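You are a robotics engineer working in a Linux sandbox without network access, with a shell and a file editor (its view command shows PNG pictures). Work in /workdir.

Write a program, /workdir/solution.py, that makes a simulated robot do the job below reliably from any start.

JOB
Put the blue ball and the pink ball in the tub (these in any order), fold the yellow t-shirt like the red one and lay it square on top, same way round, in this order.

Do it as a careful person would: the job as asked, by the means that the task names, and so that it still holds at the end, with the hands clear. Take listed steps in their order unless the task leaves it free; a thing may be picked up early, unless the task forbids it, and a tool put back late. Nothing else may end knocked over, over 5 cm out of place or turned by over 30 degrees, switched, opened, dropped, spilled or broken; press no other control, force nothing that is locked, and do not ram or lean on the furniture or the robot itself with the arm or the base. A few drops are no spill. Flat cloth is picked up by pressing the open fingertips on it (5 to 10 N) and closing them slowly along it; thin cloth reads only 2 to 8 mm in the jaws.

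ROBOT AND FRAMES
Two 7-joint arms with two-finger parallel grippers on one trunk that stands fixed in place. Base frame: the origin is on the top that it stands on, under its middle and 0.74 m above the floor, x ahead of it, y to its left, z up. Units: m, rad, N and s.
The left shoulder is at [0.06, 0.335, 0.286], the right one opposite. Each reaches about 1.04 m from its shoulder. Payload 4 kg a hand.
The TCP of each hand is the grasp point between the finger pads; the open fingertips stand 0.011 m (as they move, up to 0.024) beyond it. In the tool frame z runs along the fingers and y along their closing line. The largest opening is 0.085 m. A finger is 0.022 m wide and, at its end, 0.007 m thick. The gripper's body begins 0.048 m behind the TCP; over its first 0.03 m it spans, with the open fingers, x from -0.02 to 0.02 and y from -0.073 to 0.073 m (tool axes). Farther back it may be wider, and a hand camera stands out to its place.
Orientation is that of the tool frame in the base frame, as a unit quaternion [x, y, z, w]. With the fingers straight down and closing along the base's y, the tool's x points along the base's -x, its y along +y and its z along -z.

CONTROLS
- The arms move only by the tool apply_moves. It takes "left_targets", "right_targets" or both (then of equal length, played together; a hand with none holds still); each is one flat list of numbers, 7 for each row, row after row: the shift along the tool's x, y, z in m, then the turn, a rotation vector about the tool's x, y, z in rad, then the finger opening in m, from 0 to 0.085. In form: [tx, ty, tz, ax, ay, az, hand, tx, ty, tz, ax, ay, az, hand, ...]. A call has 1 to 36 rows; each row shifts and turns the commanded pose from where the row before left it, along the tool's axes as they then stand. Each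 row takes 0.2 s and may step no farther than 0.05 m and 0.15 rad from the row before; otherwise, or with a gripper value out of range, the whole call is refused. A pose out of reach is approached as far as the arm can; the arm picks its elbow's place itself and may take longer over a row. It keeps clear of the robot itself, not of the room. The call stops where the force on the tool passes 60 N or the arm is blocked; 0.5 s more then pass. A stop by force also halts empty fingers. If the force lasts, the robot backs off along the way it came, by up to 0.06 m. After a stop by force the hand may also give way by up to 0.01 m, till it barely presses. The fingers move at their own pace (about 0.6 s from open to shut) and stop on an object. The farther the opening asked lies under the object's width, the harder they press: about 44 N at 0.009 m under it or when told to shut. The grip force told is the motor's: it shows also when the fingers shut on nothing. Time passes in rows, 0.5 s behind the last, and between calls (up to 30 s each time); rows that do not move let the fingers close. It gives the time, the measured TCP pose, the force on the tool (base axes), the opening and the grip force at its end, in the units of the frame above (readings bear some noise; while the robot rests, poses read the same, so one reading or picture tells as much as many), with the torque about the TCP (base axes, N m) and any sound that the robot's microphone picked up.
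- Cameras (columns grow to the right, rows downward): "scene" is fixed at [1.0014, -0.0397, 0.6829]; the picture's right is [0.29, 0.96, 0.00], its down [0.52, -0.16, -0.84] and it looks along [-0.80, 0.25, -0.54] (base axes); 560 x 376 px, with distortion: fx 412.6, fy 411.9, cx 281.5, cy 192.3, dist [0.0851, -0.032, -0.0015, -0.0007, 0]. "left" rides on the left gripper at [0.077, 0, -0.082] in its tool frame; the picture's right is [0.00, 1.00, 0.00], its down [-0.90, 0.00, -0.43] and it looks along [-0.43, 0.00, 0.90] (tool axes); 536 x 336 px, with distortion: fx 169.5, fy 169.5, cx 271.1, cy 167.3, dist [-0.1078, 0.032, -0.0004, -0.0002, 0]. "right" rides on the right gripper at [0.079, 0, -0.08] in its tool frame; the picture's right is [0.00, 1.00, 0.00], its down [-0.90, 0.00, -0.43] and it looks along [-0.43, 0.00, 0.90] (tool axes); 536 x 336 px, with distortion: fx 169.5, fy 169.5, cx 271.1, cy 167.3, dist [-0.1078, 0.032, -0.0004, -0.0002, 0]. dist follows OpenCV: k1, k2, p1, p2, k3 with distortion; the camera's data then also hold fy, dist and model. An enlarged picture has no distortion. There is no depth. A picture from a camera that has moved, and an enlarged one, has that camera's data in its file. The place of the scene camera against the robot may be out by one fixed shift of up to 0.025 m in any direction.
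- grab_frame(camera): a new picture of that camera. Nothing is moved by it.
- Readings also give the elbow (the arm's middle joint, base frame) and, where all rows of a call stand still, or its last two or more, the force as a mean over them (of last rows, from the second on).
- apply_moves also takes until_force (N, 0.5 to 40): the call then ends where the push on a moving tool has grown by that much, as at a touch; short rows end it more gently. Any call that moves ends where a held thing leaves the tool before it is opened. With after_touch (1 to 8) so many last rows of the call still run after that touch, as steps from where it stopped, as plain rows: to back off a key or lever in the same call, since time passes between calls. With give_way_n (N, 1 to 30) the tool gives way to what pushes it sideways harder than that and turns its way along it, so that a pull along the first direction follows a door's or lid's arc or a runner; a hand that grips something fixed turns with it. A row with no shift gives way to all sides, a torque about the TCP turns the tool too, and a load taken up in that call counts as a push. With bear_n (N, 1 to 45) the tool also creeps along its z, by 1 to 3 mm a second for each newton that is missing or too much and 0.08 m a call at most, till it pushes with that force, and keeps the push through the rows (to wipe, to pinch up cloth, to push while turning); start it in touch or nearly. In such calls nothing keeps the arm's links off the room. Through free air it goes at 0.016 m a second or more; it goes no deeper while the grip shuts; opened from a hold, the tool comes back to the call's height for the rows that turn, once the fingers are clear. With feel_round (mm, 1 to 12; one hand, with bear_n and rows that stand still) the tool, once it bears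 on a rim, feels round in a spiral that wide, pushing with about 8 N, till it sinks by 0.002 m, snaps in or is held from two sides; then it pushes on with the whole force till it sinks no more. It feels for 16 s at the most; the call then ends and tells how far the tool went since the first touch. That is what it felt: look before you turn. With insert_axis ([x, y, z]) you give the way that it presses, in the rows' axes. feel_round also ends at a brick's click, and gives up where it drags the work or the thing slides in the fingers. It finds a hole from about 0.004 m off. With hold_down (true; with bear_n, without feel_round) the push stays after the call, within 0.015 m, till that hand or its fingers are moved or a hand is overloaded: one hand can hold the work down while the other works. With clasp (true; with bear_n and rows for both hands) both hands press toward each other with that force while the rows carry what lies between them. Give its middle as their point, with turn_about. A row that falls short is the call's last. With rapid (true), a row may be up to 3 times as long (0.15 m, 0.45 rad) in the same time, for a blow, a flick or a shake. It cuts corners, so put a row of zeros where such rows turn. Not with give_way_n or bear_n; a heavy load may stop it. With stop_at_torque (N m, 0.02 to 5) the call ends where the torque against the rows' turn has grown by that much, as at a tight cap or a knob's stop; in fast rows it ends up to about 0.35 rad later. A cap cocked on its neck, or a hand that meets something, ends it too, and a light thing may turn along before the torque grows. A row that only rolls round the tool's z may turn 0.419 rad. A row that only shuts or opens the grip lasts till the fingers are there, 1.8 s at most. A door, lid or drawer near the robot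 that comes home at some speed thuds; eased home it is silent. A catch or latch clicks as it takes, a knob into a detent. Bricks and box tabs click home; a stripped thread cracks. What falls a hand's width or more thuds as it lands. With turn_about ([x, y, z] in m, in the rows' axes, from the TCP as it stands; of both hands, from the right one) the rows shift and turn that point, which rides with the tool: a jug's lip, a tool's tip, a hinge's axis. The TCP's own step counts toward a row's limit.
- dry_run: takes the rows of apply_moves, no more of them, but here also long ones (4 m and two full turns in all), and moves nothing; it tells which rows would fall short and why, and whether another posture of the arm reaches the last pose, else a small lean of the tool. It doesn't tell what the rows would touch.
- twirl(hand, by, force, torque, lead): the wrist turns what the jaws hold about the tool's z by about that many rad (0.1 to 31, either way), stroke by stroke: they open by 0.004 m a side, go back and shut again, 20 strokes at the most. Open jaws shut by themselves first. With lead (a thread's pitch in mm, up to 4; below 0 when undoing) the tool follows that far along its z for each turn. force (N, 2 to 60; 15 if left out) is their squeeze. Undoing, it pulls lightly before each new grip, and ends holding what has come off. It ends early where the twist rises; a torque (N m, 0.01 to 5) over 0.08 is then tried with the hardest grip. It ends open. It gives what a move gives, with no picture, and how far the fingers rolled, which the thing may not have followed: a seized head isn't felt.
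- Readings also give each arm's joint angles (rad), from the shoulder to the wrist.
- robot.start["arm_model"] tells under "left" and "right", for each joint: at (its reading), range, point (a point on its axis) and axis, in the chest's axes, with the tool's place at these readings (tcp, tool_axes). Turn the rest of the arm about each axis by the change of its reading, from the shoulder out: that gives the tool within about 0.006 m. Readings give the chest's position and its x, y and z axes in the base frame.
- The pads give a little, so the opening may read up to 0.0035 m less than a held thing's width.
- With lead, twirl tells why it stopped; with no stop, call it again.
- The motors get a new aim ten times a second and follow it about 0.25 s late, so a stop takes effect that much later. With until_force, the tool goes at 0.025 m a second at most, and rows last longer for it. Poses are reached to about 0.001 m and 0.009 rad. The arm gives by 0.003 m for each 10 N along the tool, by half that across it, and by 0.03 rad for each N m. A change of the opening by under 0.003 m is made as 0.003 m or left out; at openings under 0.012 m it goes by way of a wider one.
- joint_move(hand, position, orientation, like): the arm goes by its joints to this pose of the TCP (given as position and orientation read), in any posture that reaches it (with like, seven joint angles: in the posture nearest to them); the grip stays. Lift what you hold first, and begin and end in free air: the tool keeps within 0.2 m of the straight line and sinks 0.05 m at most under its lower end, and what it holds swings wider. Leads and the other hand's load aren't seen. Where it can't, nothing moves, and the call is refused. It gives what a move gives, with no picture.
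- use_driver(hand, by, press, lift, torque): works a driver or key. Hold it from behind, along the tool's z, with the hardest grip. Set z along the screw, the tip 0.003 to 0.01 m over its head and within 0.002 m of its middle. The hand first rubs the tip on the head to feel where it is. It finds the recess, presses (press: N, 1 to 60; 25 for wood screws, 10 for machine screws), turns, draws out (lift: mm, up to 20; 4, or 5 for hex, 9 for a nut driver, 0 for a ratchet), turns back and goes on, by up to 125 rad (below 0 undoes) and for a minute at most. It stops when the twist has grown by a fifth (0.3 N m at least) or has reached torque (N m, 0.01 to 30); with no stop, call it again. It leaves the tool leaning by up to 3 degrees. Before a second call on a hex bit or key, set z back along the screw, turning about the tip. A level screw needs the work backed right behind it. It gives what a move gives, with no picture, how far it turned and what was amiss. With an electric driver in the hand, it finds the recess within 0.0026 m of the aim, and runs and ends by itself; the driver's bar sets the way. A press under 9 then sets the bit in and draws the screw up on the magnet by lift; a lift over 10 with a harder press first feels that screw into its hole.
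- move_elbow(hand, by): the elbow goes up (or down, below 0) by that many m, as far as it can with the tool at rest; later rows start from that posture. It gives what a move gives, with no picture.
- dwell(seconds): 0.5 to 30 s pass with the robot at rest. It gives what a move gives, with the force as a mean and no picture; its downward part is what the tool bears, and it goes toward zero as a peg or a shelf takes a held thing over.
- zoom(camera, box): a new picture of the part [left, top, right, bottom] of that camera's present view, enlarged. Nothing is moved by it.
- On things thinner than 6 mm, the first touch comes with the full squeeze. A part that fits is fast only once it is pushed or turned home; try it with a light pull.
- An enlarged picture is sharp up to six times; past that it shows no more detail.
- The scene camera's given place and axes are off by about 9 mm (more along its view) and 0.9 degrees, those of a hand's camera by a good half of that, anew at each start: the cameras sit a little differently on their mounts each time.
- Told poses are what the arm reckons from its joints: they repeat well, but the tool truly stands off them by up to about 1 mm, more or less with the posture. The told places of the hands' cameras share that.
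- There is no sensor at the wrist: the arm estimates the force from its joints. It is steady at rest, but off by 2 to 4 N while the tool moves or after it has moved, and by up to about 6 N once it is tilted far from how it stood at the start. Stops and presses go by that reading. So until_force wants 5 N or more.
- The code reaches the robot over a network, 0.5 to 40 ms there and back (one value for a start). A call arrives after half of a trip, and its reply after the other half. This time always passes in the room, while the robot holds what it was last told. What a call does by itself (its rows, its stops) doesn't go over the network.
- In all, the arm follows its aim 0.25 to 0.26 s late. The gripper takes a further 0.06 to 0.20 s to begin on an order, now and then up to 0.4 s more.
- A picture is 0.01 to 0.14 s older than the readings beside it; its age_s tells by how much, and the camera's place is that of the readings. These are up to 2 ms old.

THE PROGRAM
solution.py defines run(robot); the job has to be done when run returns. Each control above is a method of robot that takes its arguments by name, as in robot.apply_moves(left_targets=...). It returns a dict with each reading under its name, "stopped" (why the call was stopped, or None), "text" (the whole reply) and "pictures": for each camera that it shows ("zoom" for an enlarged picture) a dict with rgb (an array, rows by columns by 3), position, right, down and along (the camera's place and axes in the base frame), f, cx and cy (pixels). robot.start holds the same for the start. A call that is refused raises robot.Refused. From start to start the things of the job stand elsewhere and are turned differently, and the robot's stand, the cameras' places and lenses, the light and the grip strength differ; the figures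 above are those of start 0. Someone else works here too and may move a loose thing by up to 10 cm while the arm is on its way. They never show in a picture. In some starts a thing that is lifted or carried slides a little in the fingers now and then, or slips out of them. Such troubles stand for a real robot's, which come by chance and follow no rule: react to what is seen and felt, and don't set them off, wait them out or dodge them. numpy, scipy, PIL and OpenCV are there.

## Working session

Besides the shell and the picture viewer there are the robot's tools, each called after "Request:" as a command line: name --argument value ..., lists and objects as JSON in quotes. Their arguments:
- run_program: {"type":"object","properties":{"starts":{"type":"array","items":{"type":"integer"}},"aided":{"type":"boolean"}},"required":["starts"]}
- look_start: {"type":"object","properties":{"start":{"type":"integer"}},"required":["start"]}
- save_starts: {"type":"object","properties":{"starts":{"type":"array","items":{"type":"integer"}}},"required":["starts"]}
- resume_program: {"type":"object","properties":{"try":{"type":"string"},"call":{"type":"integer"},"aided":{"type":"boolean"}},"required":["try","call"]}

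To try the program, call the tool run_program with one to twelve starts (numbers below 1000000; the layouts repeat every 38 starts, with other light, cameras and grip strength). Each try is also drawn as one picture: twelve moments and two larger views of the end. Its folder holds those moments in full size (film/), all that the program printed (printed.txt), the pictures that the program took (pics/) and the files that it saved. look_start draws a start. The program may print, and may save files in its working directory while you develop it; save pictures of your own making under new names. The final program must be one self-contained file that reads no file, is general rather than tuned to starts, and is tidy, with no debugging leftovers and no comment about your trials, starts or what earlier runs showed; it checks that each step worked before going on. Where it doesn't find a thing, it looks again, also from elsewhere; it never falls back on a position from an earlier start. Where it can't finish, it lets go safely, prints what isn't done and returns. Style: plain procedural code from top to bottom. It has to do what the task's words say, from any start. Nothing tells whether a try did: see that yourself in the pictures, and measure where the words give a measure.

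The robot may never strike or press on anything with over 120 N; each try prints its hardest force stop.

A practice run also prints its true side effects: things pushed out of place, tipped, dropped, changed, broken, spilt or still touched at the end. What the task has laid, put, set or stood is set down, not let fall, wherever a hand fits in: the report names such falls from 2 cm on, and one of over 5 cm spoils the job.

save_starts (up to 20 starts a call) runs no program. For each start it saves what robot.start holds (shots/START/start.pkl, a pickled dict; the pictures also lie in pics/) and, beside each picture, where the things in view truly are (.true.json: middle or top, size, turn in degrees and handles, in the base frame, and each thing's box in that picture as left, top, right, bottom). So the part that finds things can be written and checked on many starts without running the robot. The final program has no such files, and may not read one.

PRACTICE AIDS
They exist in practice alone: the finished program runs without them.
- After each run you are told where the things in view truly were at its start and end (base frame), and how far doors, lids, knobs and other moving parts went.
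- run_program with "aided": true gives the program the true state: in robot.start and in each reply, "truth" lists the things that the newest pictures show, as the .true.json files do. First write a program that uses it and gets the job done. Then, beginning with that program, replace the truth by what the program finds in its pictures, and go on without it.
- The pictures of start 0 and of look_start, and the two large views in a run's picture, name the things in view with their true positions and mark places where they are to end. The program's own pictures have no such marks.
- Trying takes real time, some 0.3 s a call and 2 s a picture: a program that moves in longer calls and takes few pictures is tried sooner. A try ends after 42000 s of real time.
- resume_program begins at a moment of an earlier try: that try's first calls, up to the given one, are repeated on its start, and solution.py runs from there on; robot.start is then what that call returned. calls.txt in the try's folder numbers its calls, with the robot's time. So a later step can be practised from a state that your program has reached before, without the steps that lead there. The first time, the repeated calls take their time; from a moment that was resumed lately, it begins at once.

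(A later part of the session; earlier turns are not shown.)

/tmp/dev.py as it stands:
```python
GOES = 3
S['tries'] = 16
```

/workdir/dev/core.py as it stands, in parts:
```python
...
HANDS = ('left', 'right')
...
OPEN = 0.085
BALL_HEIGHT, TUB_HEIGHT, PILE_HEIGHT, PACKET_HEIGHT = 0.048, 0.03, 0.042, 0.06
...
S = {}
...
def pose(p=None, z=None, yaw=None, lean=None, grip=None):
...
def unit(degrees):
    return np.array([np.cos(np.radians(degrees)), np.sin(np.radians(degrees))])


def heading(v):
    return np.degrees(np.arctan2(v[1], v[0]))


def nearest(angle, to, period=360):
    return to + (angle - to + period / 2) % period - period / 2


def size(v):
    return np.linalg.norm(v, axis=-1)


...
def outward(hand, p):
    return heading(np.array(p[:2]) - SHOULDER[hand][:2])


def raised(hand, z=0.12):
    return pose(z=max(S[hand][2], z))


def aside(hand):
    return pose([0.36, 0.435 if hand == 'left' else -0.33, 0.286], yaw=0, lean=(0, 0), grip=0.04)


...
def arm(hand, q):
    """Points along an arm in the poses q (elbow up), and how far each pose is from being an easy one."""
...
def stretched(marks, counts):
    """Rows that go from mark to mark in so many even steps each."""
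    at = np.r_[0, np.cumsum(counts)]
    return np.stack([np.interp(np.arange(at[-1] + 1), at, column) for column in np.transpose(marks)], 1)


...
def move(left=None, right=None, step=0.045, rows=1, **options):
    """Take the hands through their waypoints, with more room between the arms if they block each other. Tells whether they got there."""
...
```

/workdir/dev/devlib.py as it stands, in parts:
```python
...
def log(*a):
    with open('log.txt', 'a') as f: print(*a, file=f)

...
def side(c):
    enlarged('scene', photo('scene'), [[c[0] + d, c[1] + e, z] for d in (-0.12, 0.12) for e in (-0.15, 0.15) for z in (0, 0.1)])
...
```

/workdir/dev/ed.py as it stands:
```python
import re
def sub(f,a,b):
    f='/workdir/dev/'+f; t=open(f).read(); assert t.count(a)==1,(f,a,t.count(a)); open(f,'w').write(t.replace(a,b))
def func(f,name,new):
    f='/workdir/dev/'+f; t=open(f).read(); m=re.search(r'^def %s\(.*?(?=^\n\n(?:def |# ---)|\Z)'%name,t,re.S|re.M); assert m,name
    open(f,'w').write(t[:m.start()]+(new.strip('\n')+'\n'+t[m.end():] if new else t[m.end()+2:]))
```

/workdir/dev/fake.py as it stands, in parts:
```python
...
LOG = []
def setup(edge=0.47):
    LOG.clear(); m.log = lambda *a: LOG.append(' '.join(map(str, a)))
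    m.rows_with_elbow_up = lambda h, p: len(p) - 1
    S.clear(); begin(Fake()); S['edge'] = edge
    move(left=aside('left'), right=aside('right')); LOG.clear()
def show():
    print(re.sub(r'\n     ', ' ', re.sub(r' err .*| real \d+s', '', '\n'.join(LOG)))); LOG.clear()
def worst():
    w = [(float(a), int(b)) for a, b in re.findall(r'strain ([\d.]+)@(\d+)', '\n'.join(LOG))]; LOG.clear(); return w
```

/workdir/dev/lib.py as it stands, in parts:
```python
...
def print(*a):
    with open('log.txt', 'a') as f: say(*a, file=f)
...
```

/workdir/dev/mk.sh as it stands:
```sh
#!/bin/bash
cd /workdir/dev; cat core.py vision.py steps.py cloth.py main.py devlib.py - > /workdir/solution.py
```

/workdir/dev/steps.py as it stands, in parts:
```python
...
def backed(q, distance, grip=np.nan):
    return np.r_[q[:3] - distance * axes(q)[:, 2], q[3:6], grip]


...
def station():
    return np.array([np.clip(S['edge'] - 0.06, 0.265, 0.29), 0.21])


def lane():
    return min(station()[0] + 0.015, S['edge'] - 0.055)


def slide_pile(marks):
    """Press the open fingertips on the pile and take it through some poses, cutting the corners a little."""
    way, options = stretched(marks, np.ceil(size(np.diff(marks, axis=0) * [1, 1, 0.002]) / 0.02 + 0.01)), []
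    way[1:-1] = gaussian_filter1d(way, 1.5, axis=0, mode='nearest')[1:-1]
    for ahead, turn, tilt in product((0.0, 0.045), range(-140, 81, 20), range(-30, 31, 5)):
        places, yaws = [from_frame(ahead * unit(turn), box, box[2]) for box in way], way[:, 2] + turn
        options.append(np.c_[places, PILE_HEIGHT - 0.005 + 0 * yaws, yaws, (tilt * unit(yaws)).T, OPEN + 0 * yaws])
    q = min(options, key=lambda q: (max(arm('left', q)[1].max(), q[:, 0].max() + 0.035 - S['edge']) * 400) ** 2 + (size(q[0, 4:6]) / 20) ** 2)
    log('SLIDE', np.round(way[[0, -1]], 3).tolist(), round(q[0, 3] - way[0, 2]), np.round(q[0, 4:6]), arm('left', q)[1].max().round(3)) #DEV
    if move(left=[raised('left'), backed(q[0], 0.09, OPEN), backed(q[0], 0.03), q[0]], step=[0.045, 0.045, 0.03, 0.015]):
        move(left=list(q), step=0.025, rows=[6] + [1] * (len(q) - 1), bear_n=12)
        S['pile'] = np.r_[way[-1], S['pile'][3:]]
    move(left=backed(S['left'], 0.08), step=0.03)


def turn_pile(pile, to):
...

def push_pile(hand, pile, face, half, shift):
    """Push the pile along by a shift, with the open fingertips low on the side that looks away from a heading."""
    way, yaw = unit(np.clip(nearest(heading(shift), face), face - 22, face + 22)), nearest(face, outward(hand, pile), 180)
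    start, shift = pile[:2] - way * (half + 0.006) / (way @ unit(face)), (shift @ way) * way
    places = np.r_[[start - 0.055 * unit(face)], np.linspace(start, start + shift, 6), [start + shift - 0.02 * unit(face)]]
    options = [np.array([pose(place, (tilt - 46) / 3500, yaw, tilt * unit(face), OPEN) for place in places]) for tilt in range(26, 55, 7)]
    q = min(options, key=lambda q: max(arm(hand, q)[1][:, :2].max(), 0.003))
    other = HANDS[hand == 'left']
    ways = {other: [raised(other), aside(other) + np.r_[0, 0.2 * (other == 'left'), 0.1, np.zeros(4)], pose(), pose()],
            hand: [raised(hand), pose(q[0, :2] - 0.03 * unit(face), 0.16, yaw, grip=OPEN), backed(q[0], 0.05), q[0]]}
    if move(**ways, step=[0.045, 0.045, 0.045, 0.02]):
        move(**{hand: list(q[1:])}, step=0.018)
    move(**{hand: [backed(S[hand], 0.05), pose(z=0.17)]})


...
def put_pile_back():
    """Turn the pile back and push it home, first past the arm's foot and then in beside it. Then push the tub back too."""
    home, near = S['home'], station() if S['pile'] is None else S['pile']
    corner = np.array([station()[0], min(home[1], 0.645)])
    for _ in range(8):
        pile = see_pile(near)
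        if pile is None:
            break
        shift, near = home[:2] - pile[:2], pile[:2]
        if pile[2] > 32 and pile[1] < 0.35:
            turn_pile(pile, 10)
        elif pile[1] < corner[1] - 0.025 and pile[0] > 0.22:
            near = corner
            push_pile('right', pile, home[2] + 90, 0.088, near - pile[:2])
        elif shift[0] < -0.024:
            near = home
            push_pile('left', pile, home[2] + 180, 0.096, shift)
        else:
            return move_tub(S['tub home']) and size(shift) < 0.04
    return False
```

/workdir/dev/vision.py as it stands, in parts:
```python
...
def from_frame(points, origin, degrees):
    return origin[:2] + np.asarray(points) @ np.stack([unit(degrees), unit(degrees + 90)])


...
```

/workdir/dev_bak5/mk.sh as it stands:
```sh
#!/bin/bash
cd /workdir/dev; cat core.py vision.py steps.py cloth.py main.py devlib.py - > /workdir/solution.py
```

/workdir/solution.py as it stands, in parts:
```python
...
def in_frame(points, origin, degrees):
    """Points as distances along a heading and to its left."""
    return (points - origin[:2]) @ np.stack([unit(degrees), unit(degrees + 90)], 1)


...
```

View /workdir/view/a.png

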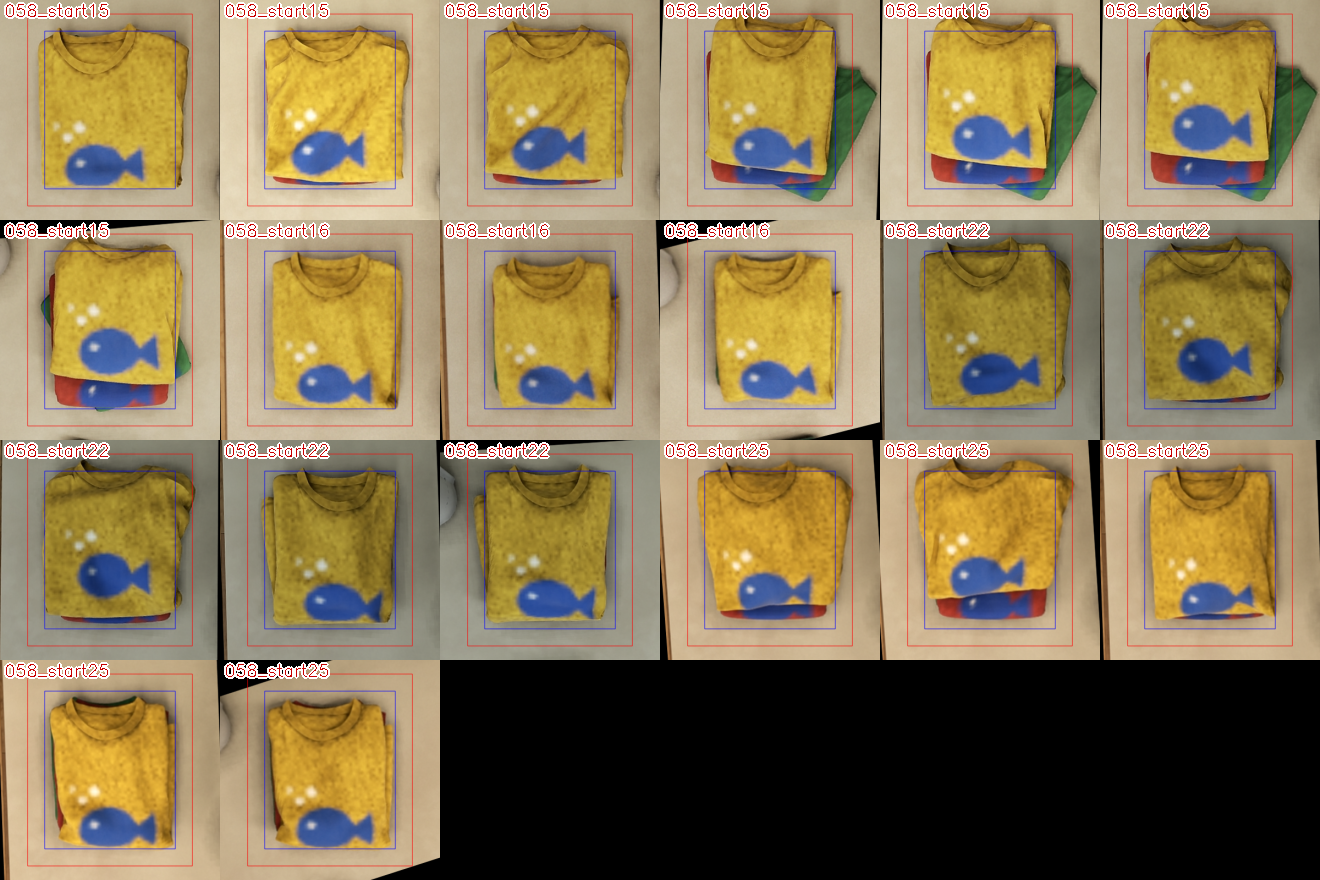

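```bash
cd /workdir; python - <<'EOF'
import glob,re,numpy as np
for d in sorted(glob.glob('runs/05[5-8]_*')):
    L=open(d+'/log.txt').read().split('\n'); G=[]; want=False
    for l in L:
        if l.startswith('GAUGE'): G.append(l)
        if l.startswith('STAGE page True'): want=True
        if l.startswith('STAGE spread'): G=[]
        if l.startswith('PACK') and want:
            want=False; f=lambda s,k:np.array(re.search(k+r' ([-\d ]+?) [|h]',s)[1].split(),int)
            g=G[-1]; g0=G[-2]
            print(d[5:].replace('start',''),'neck',[f(x,'neck')[0].item() for x in G],'n1',f(G[1],'near')[[0,5]],'w0',(f(g0,'near')+f(g0,'far'))[[0,2,5]],'w',(f(g,'near')+f(g,'far'))[[0,2,5]],'pk',(f(l,'near')-f(l,'far'))[[0,2,4,7]],'c',((f(l,'near')+f(l,'far'))//2)[[0,2,4,7]],'tip',f(l,'tips').reshape(2,2).mean(0).astype(int))
EOF
grep -E "^(PILE|RED|GREEN|SLIDE|STAGE (neat|bring))" runs/058_start15/log.txt | sed -E 's/, 0\.0(31|1)\]/]/; s/, 0\.2[0-9]*, 0\.1[0-9]*, 0\.0(42|6)\]/]/; s/, /,/g' | tr '\n' ';' | cut -c1-1700
```

```text
055_12 neck [-17, -9, -16, -12] n1 [78 77] w0 [174 166 173] w [168 170 172] pk [192 194 194 188] c [-5  0  2  3] tip [-103  -14]
055_21 neck [-3, 2, -2, -1] n1 [90 93] w0 [172 173 183] w [168 174 186] pk [170 212 196 184] c [-1 18 10 12] tip [-101  -13]
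055_27 neck [-8, -12, -9, 9] n1 [83 87] w0 [172 171 176] w [168 172 178] pk [190 188 184 180] c [-4 -3 -1  3] tip [-116  -13]
055_31 neck [2, 6, 3, 2] n1 [85 88] w0 [166 165 169] w [164 168 170] pk [178 192 190 184] c [-2  7  8  7] tip [-115   -7]
055_9 neck [1, 9, -6, 4] n1 [90 87] w0 [162 166 162] w [155 164 167] pk [188 184 178 166] c [-3  1  0  2] tip [-116   22]
056_13 neck [-9, 10, -4, -1] n1 [87 84] w0 [166 156 150] w [162 159 153] pk [178 174 170 158] c [-2  2  4  6] tip [-101  -11]
057_11 neck [-5, -2, 0, -6] n1 [83 82] w0 [167 164 159] w [167 167 166] pk [196 190 178 168] c [1 2 2 3] tip [-116   20]
057_23 neck [2, 1, -2, -1] n1 [90 89] w0 [176 167 156] w [173 173 161] pk [188 182 172 170] c [9 8 9 4] tip [-123   17]
057_37 neck [-5, 6, 3, 4] n1 [91 93] w0 [171 167 159] w [166 170 161] pk [190 188 178 162] c [14  7  6  4] tip [-116   37]
057_7 neck [-2, -1, -3, -5] n1 [90 91] w0 [174 171 165] w [172 176 164] pk [184 190 192 182] c [ 6 11 10  7] tip [-107   -6]
058_14 neck [-12, -6, -11, -9] n1 [74 74] w0 [167 159 156] w [164 150 156] pk [176 182 178 170] c [ 0  1  1 -1] tip [-118   -2]
058_15 neck [-8, -4, -5, -5] n1 [92 90] w0 [192 182 174] w [186 186 176] pk [216 212 206 204] c [10 10  9 10] tip [-124  -18]
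058_15 neck [-16, -10, -9, 1] n1 [80 79] w0 [173 171 161] w [170 170 162] pk [178 180 182 174] c [9 8 7 7] tip [-115   11]
058_16 neck [4, -4, -8, -7] n1 [89 90] w0 [184 172 154] w [176 172 156] pk [184 184 182 178] c [12 10  9  9] tip [-116   -1]
058_16 neck [-11, 6, -4, -8] n1 [87 84] w0 [172 164 160] w [167 166 162] pk [166 178 180 166] c [3 9 8 7] tip [-108   -3]
058_17 neck [-11, 1, -4, -7] n1 [85 83] w0 [169 155 154] w [160 160 158] pk [188 188 182 174] c [5 5 4 0] tip [-126   16]
058_18 neck [-17, -1, -5, 5] n1 [83 82] w0 [174 166 162] w [167 169 168] pk [190 186 178 170] c [5 7 7 7] tip [-116   21]
058_20 neck [3, -5, -2, 2] n1 [84 85] w0 [174 164 154] w [166 167 157] pk [172 184 184 180] c [10 -2 -2  0] tip [-121   18]
058_22 neck [-20, -9, -15, -13] n1 [84 78] w0 [194 174 164] w [192 178 166] pk [216 214 202 198] c [3 2 2 2] tip [-128  -22]
058_22 neck [-12, 0, -13, -11] n1 [82 77] w0 [168 162 152] w [164 164 158] pk [194 190 180 172] c [-6 -7 -7 -3] tip [-115    3]
058_24 neck [-3, 2, -2, 10] n1 [93 91] w0 [184 172 163] w [182 177 166] pk [204 196 190 180] c [4 2 1 0] tip [-123  -13]
058_25 neck [3, 14, -1, 7] n1 [104  89] w0 [186 174 153] w [186 175 158] pk [224 212 196 176] c [10  8  6  2] tip [-123  -12]
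058_25 neck [-2, -5, -6, 8] n1 [87 86] w0 [174 167 148] w [172 170 152] pk [176 178 176 174] c [2 1 2 3] tip [-119   -1]
058_25 neck [-7, 11, -6, -1] n1 [92 86] w0 [168 163 158] w [158 168 160] pk [170 174 170 160] c [-2  4  4  5] tip [-102   -9]
058_26 neck [1, 3, 5, 2] n1 [95 97] w0 [178 170 154] w [176 174 156] pk [178 180 178 174] c [0 3 6 8] tip [-112   -8]
058_28 neck [0, 11, -6, -5] n1 [90 82] w0 [170 164 156] w [166 164 158] pk [184 182 176 168] c [6 5 4 4] tip [-109   -6]
058_5 neck [2, -5, -3, 1] n1 [89 92] w0 [172 166 160] w [167 171 168] pk [180 176 172 168] c [0 2 4 6] tip [-104   -7]
PILE [0.141,0.566,17.65];RED [0.143,0.567] 107.0;GREEN [0.134,0.556] 104.0;SLIDE [[0.141,0.566,17.65],[0.305,0.566,5.0]] 0 [0. 0.] 0.0;PILE [0.287,0.572,5.194];RED [0.289,0.573] 94.0;GREEN [0.274,0.566] 92.0;SLIDE [[0.287,0.572,5.194],[0.29,0.21,90.0]] -100 [-0. -0.] 0.0;PILE [0.28,0.212,90.0];RED [0.28,0.211] -180.0;GREEN [0.28,0.199] 177.0;STAGE bring True 460;RED [0.28,0.211] -180.0;GREEN [0.28,0.199] 177.0;RED [0.28,0.211] 180.0;GREEN [0.28,0.199] 177.0;RED [0.28,0.211] 180.0;GREEN [0.28,0.199] 177.0;STAGE neat False 543;PILE [0.28,0.21,90.0];RED [0.28,0.211] 180.0;GREEN [0.28,0.199] 177.0;SLIDE [[0.28,0.21,90.0],[0.305,0.566,5.0]] -80 [0. 0.] 0.0;PILE [0.279,0.559,10.62];RED [0.281,0.56] 99.0;GREEN [0.266,0.55] 96.0;SLIDE [[0.279,0.559,10.62],[0.29,0.21,90.0]] -80 [ 0. -0.] 0.0;PILE [0.265,0.223,81.87];RED [0.267,0.224] 171.0;GREEN [0.234,0.251] 155.0;SLIDE [[0.265,0.223,81.87],[0.29,0.21,90.0]] -140 [ 0. -0.] 0.0;PILE [0.288,0.211,90.0];RED [0.289,0.212] 179.0;GREEN [0.235,0.25] 156.0;STAGE bring True 805;RED [0.289,0.238] -178.0;GREEN [0.235,0.251] 156.0;RED [0.29,0.239] -179.0;GREEN [0.235,0.251] 156.0;RED [0.29,0.238] -179.0;GREEN [0.235,0.251] 156.0;STAGE neat False 913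;PILE [0.282,0.201,84.806];RED [0.29,0.238] -179.0;GREEN [0.235,0.251] 156.0;PILE [0.25,0.161,14.036];GREEN [0.254,0.257] 136.0;RED [0.287,0.168] 109.0;PILE [0.285,0.561,14.036];RED [0.328,0.566] 107.0;GREEN [0.298,0.577] 131.0;PILE [0.093,0.563,11.768];RED [0.13,0.564] 105.0;GREEN [0.122,0.572] 130.0;RED [0.13,0.564] 105.0;GREEN [0.122,0.572] 130.0;
```

```bash
cd /workdir; awk '/SLIDE \[\[0.279/{f=1} /STAGE bring True 805/{f=0} f' runs/058_start15/log.txt | sed -E 's/ q7.*//; s/ real [0-9]+s//' | cut -c1-170 | head -24; for k in 24 26; do grep -E "^(RED|GREEN|SLIDE)" runs/058_start$k/log.txt | sed -E 's/, 0\.0(31|1)\]/]/; s/, /,/g' | uniq | head -12 | tr '\n' ';'; echo; done; awk '/STAGE strip True 635/{f=1} /STAGE room/{f=0} f' runs/058_start16/log.txt | sed -E 's/ q7.*//; s/ real [0-9]+s//' | cut -c1-170
```

```text
SLIDE [[0.279, 0.559, 10.62], [0.29, 0.21, 90.0]] -80 [ 0. -0.] 0.0
   JOINT left [-0.95, -0.16, 0.0, 1.75, -0.08, 1.45, 0.61] [-0.909, -0.162, 0.035, 1.751, -0.07, 1.447, 0.602] None
   ELBOW left 0.12 0.23 -> [0.   0.01] 4.0 s [ 0.2 -0.3  0.8]
[t=784.2 n=21 strain 0.000@0] 
     L [0.295, 0.517, 0.037] yaw -69 lean [0.0, -0.0] err [-0.0, -0.0, -1.0] w=0.0851 F=[-1.3, 0.4, 3.2]
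[t=790.1 n=27 strain 0.000@0] 
     L [0.334, 0.218, 0.037] yaw 10 lean [0.0, 0.0] err [-0.0, 1.0, -15.0] w=0.0858 F=[-0.6, 5.0, 13.3]
[t=791.2 n=3 strain 0.000@0] 
     L [0.334, 0.219, 0.102] yaw 10 lean [0.0, 0.0] err [-0.0, -1.0, -2.0] w=0.0851 F=[-1.9, -0.5, 1.6]
[t=793.6 n=9 strain 0.000@0] 
     L [0.227, 0.21, 0.366] yaw 0 lean [8.0, 0.0] err [1.0, 1.0, -3.0] w=0.0851 F=[0.1, 0.9, 1.4]
PILE [0.265, 0.223, 81.87, 0.219, 0.184, 0.042]
RED [0.267, 0.224, 0.031] 171.0
GREEN [0.234, 0.251, 0.01] 155.0
SLIDE [[0.265, 0.223, 81.87], [0.29, 0.21, 90.0]] -140 [ 0. -0.] 0.0
[t=798.0 n=17 strain 0.000@0] 
     L [0.289, 0.185, 0.037] yaw -58 lean [0.0, -0.0] err [-1.0, -1.0, -3.0] w=0.0851 F=[-1.1, 1.1, 3.6]
[t=800.3 n=9 strain 0.000@0] 
     L [0.319, 0.176, 0.037] yaw -50 lean [0.0, -0.0] err [-0.0, -2.0, -14.0] w=0.0851 F=[-1.2, -0.6, 6.5]
[t=801.4 n=3 strain 0.000@0] 
     L [0.319, 0.174, 0.103] yaw -50 lean [-0.0, -0.0] err [-1.0, 1.0, -1.0] w=0.0851 F=[-1.0, 0.4, 0.3]
[t=805.0 n=15 strain 0.000@0] 
     L [0.227, 0.21, 0.366] yaw 0 lean [8.0, 0.0] err [-1.0, 2.0, -1.0] w=0.0851 F=[0.4, 1.8, 0.5]
PILE [0.288, 0.211, 90.0, 0.216, 0.182, 0.042]
RED [0.105,0.691] 87.0;GREEN [0.095,0.691] 84.0;SLIDE [[0.105,0.691,-1.848],[0.305,0.691,5.0]] -60 [ 0. -0.] 0.0;RED [0.296,0.69] 93.0;GREEN [0.284,0.684] 90.0;SLIDE [[0.296,0.689,3.576],[0.29,0.21,90.0]] -100 [-0. -0.] 0.0;RED [0.293,0.214] 180.0;GREEN [0.295,0.203] 177.0;RED [0.293,0.214] 180.0;GREEN [0.295,0.203] 177.0;RED [0.293,0.214] 180.0;GREEN [0.295,0.203] 177.0;
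RED [0.05,0.583] 68.0;GREEN [0.04,0.579] 66.0;SLIDE [[0.048,0.581,-21.251],[0.305,0.581,-7.251]] 60 [0. 0.] 0.0;RED [0.3,0.584] 82.0;GREEN [0.289,0.587] 79.0;SLIDE [[0.298,0.583,-7.125],[0.29,0.21,90.0]] -100 [-0. -0.] 0.0;RED [0.291,0.21] 178.0;GREEN [0.292,0.2] 175.0;RED [0.291,0.21] 178.0;GREEN [0.292,0.2] 175.0;RED [0.291,0.21] 178.0;GREEN [0.292,0.2] 175.0;
STAGE strip True 635
[t=640.0 n=12 strain 0.000@0] 
     L [0.226, 0.002, 0.15] yaw 36 lean [0.0, -0.0] err [-1.0, -1.0, 0.0] w=0.0316 F=[0.4, 0.7, 0.2]
     R [0.282, -0.124, 0.171] yaw -15 lean [-3.0, 2.0] err [-1.0, 0.0, 0.0] w=0.0448 F=[1.3, -0.3, -0.8]
[t=642.6 n=10 strain 0.000@39] 
     L [0.178, -0.156, -0.001] yaw 49 lean [0.0, 0.0] err [0.0, -2.0, 5.0] w=0.004 F=[-0.6, 0.7, 9.4]
     R [0.313, -0.169, 0.001] yaw -21 lean [-9.0, 4.0] err [0.0, 2.0, 4.0] w=0.0008 F=[2.3, 1.2, 10.4]
[t=645.1 n=8 strain 0.000@33] 
     L [0.22, -0.33, 0.014] yaw 55 lean [-6.0, -11.0] err [1.0, -1.0, 0.0] w=0.004 F=[0.0, 1.5, 0.6]
     R [0.36, -0.33, 0.014] yaw -15 lean [-5.0, 6.0] err [-1.0, 1.0, 0.0] w=0.0004 F=[0.1, -1.2, 0.7]
```

```bash
cd /workdir; python - <<'EOF'
import glob,re,numpy as np,sys
from solution import in_frame
rows=[]
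for d in sorted(glob.glob('runs/05[3-8]_*')):
    t=open(d+'/log.txt').read()
    for m in re.finditer(r'SLIDE (\[\[.*?\]\]) (-?\d+) (\[.*?\])',t):
        a,b=t[:m.start()],t[m.end():]; way=np.array(eval(m[1]))
        f=lambda s,k,i:(lambda x:(np.array(eval(x[0])),float(x[1])))(re.findall(k+r' (\[.*?\]) ([-\d.]+)',s)[i])
        try: r0,g0,r1,g1=f(a,'RED',-1),f(a,'GREEN',-1),f(b,'RED',0),f(b,'GREEN',0)
        except IndexError: continue
        rel=lambda r,g:np.r_[in_frame(g[0][:2],r[0],r[1])*1000,(g[1]-r[1]+180)%360-180]
        e=re.findall(r'L (\[[^\]]*0\.037\]) yaw.*?err (\[.*?\]).*?F=(\[.*?\])',b)[:2]
        rows.append((np.linalg.norm((rel(r1,g1)-rel(r0,g0))[:2]),d[5:].replace('start',''),round(np.linalg.norm(way[1,:2]-way[0,:2]),2),round(np.linalg.norm(np.array(eval(e[0][0]))[:2]-way[0,:2]),3),np.round(rel(r1,g1)-rel(r0,g0)).tolist(),eval(e[1][1])[2],eval(e[1][2])[2]))
rows.sort(reverse=True)
for r in rows[:8]: print(*r[1:])
print(len(rows),[ (round(r[0]),float(r[2])) for r in rows if r[3]>0.03]); print([round(r[0]) for r in rows if r[3]<0.03])
EOF
```

```text
058_15 0.35 0.045 [44.0, -38.0, -13.0] -15.0 13.3
057_37 0.31 0.045 [-22.0, 25.0, 7.0] -14.0 11.4
057_37 0.31 0.045 [24.0, -5.0, -3.0] -16.0 12.6
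058_15 0.03 0.045 [18.0, -16.0, -7.0] -14.0 6.5
053_1 0.22 0.0 [-8.0, 6.0, 0.0] -16.0 12.5
057_7 0.22 0.045 [9.0, 4.0, -1.0] -15.0 13.7
058_26 0.26 0.045 [9.0, 4.0, -1.0] -16.0 12.2
058_22 0.22 0.045 [-8.0, 5.0, 1.0] -15.0 15.5
73 [(58, 0.35), (33, 0.31), (25, 0.31), (24, 0.03), (10, 0.22), (10, 0.26), (9, 0.22), (9, 0.18), (9, 0.42), (9, 0.36), (9, 0.33), (8, 0.16), (8, 0.18), (8, 0.35), (8, 0.36), (8, 0.34), (7, 0.34), (7, 0.11), (7, 0.33), (7, 0.34), (7, 0.36), (7, 0.33), (7, 0.15), (6, 0.39), (6, 0.39), (6, 0.33), (6, 0.38), (5, 0.35), (5, 0.34), (5, 0.33), (5, 0.32), (5, 0.36), (5, 0.38), (5, 0.34), (5, 0.33), (5, 0.38), (5, 0.18), (5, 0.35), (5, 0.34), (5, 0.34), (4, 0.47), (4, 0.46), (4, 0.16), (4, 0.23), (4, 0.34), (4, 0.2), (4, 0.48), (3, 0.2), (3, 0.46), (3, 0.37), (3, 0.22), (3, 0.38), (2, 0.15), (2, 0.45), (1, 0.06), (1, 0.26), (1, 0.03), (1, 0.18), (1, 0.04), (1, 0.23)]
[10, 9, 8, 7, 6, 6, 5, 5, 5, 4, 4, 3, 3]
```

```bash
cd /workdir/dev; python - <<'EOF'
from ed import *
func('steps.py', 'slide_pile', '''def slide_pile(marks):
    """Press the open fingertips on the pile, as near its middle as they reach, and take it through some poses, cutting the corners a little."""
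    way, options = stretched(marks, np.ceil(size(np.diff(marks, axis=0) * [1, 1, 0.002]) / 0.02 + 0.01)), []
    way[1:-1] = gaussian_filter1d(way, 1.5, axis=0, mode='nearest')[1:-1]
    for ahead, turn, tilt in product((0.0, 0.02, 0.04), range(-140, 81, 20), range(-30, 31, 5)):
        places, yaws = [from_frame(ahead * unit(turn), box, box[2]) for box in way], way[:, 2] + turn
        q = np.c_[places, PILE_HEIGHT - 0.005 + 0 * yaws, yaws, (tilt * unit(yaws)).T, OPEN + 0 * yaws]
        options.append(((max(arm('left', q)[1].max(), q[:, 0].max() + 0.035 - S['edge']) * 400) ** 2 + (tilt / 15) ** 2 + (ahead / 0.02) ** 2, q))
    q = min(options, key=lambda option: option[0])[1]
    log('SLIDE', np.round(way[[0, -1]], 3).tolist(), round(q[0, 3] - way[0, 2]), np.round(q[0, 4:6]), arm('left', q)[1].max().round(3), size(q[0, :2] - way[0, :2]).round(3)) #DEV
    if move(left=[raised('left'), backed(q[0], 0.09, OPEN), backed(q[0], 0.03), q[0]], step=[0.045, 0.045, 0.03, 0.015]):
        move(left=list(q), step=0.025, rows=[6] + [1] * (len(q) - 1), bear_n=12)
        S['pile'] = np.r_[way[-1], S['pile'][3:]]
    move(left=backed(S['left'], 0.08), step=0.03)
''')
func('steps.py', 'push_pile', '''def push_pile(hand, pile, side, half, goal):
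    """Push the pile to a goal with the open fingertips low against one side. They set out square to it, and steer it gently to the goal's heading."""
    centre, face = pile[:2], pile[2] + side
    marks = [(centre, face, 0.06), (centre, face, 0.006)]
    while (ahead := (goal[:2] - centre) @ unit(face)) > 0.003:
        turn = np.clip(goal[2] + side - face, -3, 3)
        aslant = np.clip(nearest(heading(goal[:2] - centre) - face, 0), -19 - 3.5 * min(turn, 0), 19 - 3.5 * max(turn, 0))
        centre, face = centre + min(ahead, 0.018) * unit(face + aslant), face + turn
        marks.append((centre, face, 0.006))
    yaw = nearest(face, outward(hand, pile), 180) - face
    options = [np.array([pose(place - (half + gap) * unit(way), (tilt - 46) / 3500, yaw + way, tilt * unit(way), OPEN)
                         for place, way, gap in marks + [(centre, face, 0.026)]]) for tilt in range(26, 55, 7)]
    q = min(options, key=lambda q: max(arm(hand, q)[1][:, :2].max(), 0.003))
    other = HANDS[hand == 'left']
    ways = {other: [raised(other), aside(other) + np.r_[0, 0.2 * (other == 'left'), 0.1, np.zeros(4)], pose(), pose()],
            hand: [raised(hand), pose(q[0, :2] - 0.03 * unit(face), 0.16, q[0, 3], grip=OPEN), backed(q[0], 0.05), q[0]]}
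    if move(**ways, step=[0.045, 0.045, 0.045, 0.02]):
        move(**{hand: list(q[1:])}, step=0.021)
    move(**{hand: [backed(S[hand], 0.05), pose(z=0.17)]})
''')
sub('steps.py', "corner = np.array([station()[0], min(home[1], 0.645)])", "corner = np.array([station()[0], min(home[1], 0.645), np.clip(home[2], -3, 8)])")
sub('steps.py', "push_pile('right', pile, home[2] + 90, 0.088, near - pile[:2])", "push_pile('right', pile, 90, 0.088, corner)")
sub('steps.py', "push_pile('left', pile, home[2] + 180, 0.096, shift)", "push_pile('left', pile, 180, 0.096, home)")
EOF
./mk.sh < /tmp/dev.py; cd /tmp; python - <<'EOF'
import sys; sys.path.insert(0,'/workdir/dev')
from fake import *
for edge in (0.47,0.42,0.37,0.325):
    setup(edge); S['pile']=np.zeros(6); n=station()
    for marks in ([[0.1,0.55,10],[lane(),0.55,5]],[[0.05,0.58,-21],[lane(),0.58,-7]],[[0.044,0.51,3],[lane(),0.53,5]],[[lane()-0.01,0.56,8],[lane(),0.26,90],[*n,90]],[[*n,90],[n[0],0.26,90],[lane(),0.56,5]]):
        slide_pile(np.array(marks)); print([l.split(']]')[1] for l in LOG if l.startswith('SLIDE')][0],end=' |'); LOG.clear()
    print()
setup(0.42)
for p,c,h in (([0.28,0.16,23],[0.29,0.58,-3],[0.048,0.58,-7]),([0.3,0.19,31],[0.29,0.645,5],[0.105,0.69,5]),([0.28,0.16,12],[0.29,0.535,8],[0.085,0.535,13])):
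    push_pile('right',np.array(p),90,0.088,np.array(c)); show()
    push_pile('left',np.array(c),180,0.096,np.array(h)); print(worst(),S['left'].round(3)); move(left=aside('left'), right=aside('right')); LOG.clear()
EOF
```

```text
 40 [-6. -8.] 0.0 0.0 | -20 [ 4. -3.] 0.0 0.0 | 60 [ -9. -18.] 0.0 0.0 | -100 [0. 5.] 0.0 0.0 | -80 [-5. -1.] 0.0 0.0 |
 40 [-6. -8.] 0.0 0.0 | -20 [ 4. -3.] 0.0 0.0 | 60 [ -9. -18.] 0.0 0.0 | -100 [0. 5.] 0.0 0.0 | -80 [-5. -1.] 0.0 0.0 |
 40 [-6. -8.] 0.0 0.0 | -20 [ 4. -3.] 0.0 0.0 | 60 [ -9. -18.] 0.0 0.0 | -100 [0. 5.] 0.0 0.0 | -80 [-5. -1.] 0.0 0.0 |
 40 [-6. -8.] 0.0 0.0 | -20 [ 4. -3.] 0.0 0.0 | 60 [ -9. -18.] 0.0 0.0 | -60 [-6.  8.] 0.0 0.0 | -80 [-15.  -3.] 0.0 0.0 |
[t=12.4 n=27 strain 0.000@0]  L [0.36, 0.635, 0.386] yaw 0 lean [0.0, 0.0] R [0.338, 0.024, -0.004] yaw 113 lean [-13.0, 30.0]
[t=18.5 n=28 strain 0.010@19]  R [0.284, 0.466, -0.004] yaw 87 lean [2.0, 33.0]
[t=20.0 n=5 strain 0.000@0]  R [0.283, 0.439, 0.17] yaw 87 lean [2.0, 30.0]
[(0.0, 0), (0.0, 0), (0.0, 0)] [  0.191   0.562   0.17   -7.    -23.568   2.894   0.085]
[t=39.3 n=30 strain 0.001@18]  L [0.36, 0.635, 0.386] yaw 0 lean [0.0, 0.0] R [0.376, 0.063, 0.0] yaw 121 lean [-24.0, 40.0]
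[t=45.8 n=30 strain 0.029@18]  R [0.3, 0.531, 0.0] yaw 95 lean [-4.0, 47.0]
[t=47.5 n=6 strain 0.000@0]  R [0.303, 0.495, 0.17] yaw 95 lean [-4.0, 40.0]
[(0.0, 12), (0.0, 0), (0.0, 0)] [  0.249   0.702   0.17    5.    -23.654  -2.069   0.085]
[t=65.6 n=25 strain 0.000@0]  L [0.36, 0.635, 0.386] yaw 0 lean [0.0, 0.0] R [0.311, 0.015, -0.006] yaw 102 lean [-5.0, 25.0]
[t=71.1 n=25 strain 0.000@0]  R [0.306, 0.422, -0.006] yaw 98 lean [-4.0, 26.0]
[t=72.6 n=5 strain 0.000@0]  R [0.309, 0.4, 0.17] yaw 98 lean [-3.0, 24.0]
[(0.0, 0), (0.0, 0), (0.0, 0)] [  0.225   0.567   0.17   13.    -23.136  -5.341   0.085]
```

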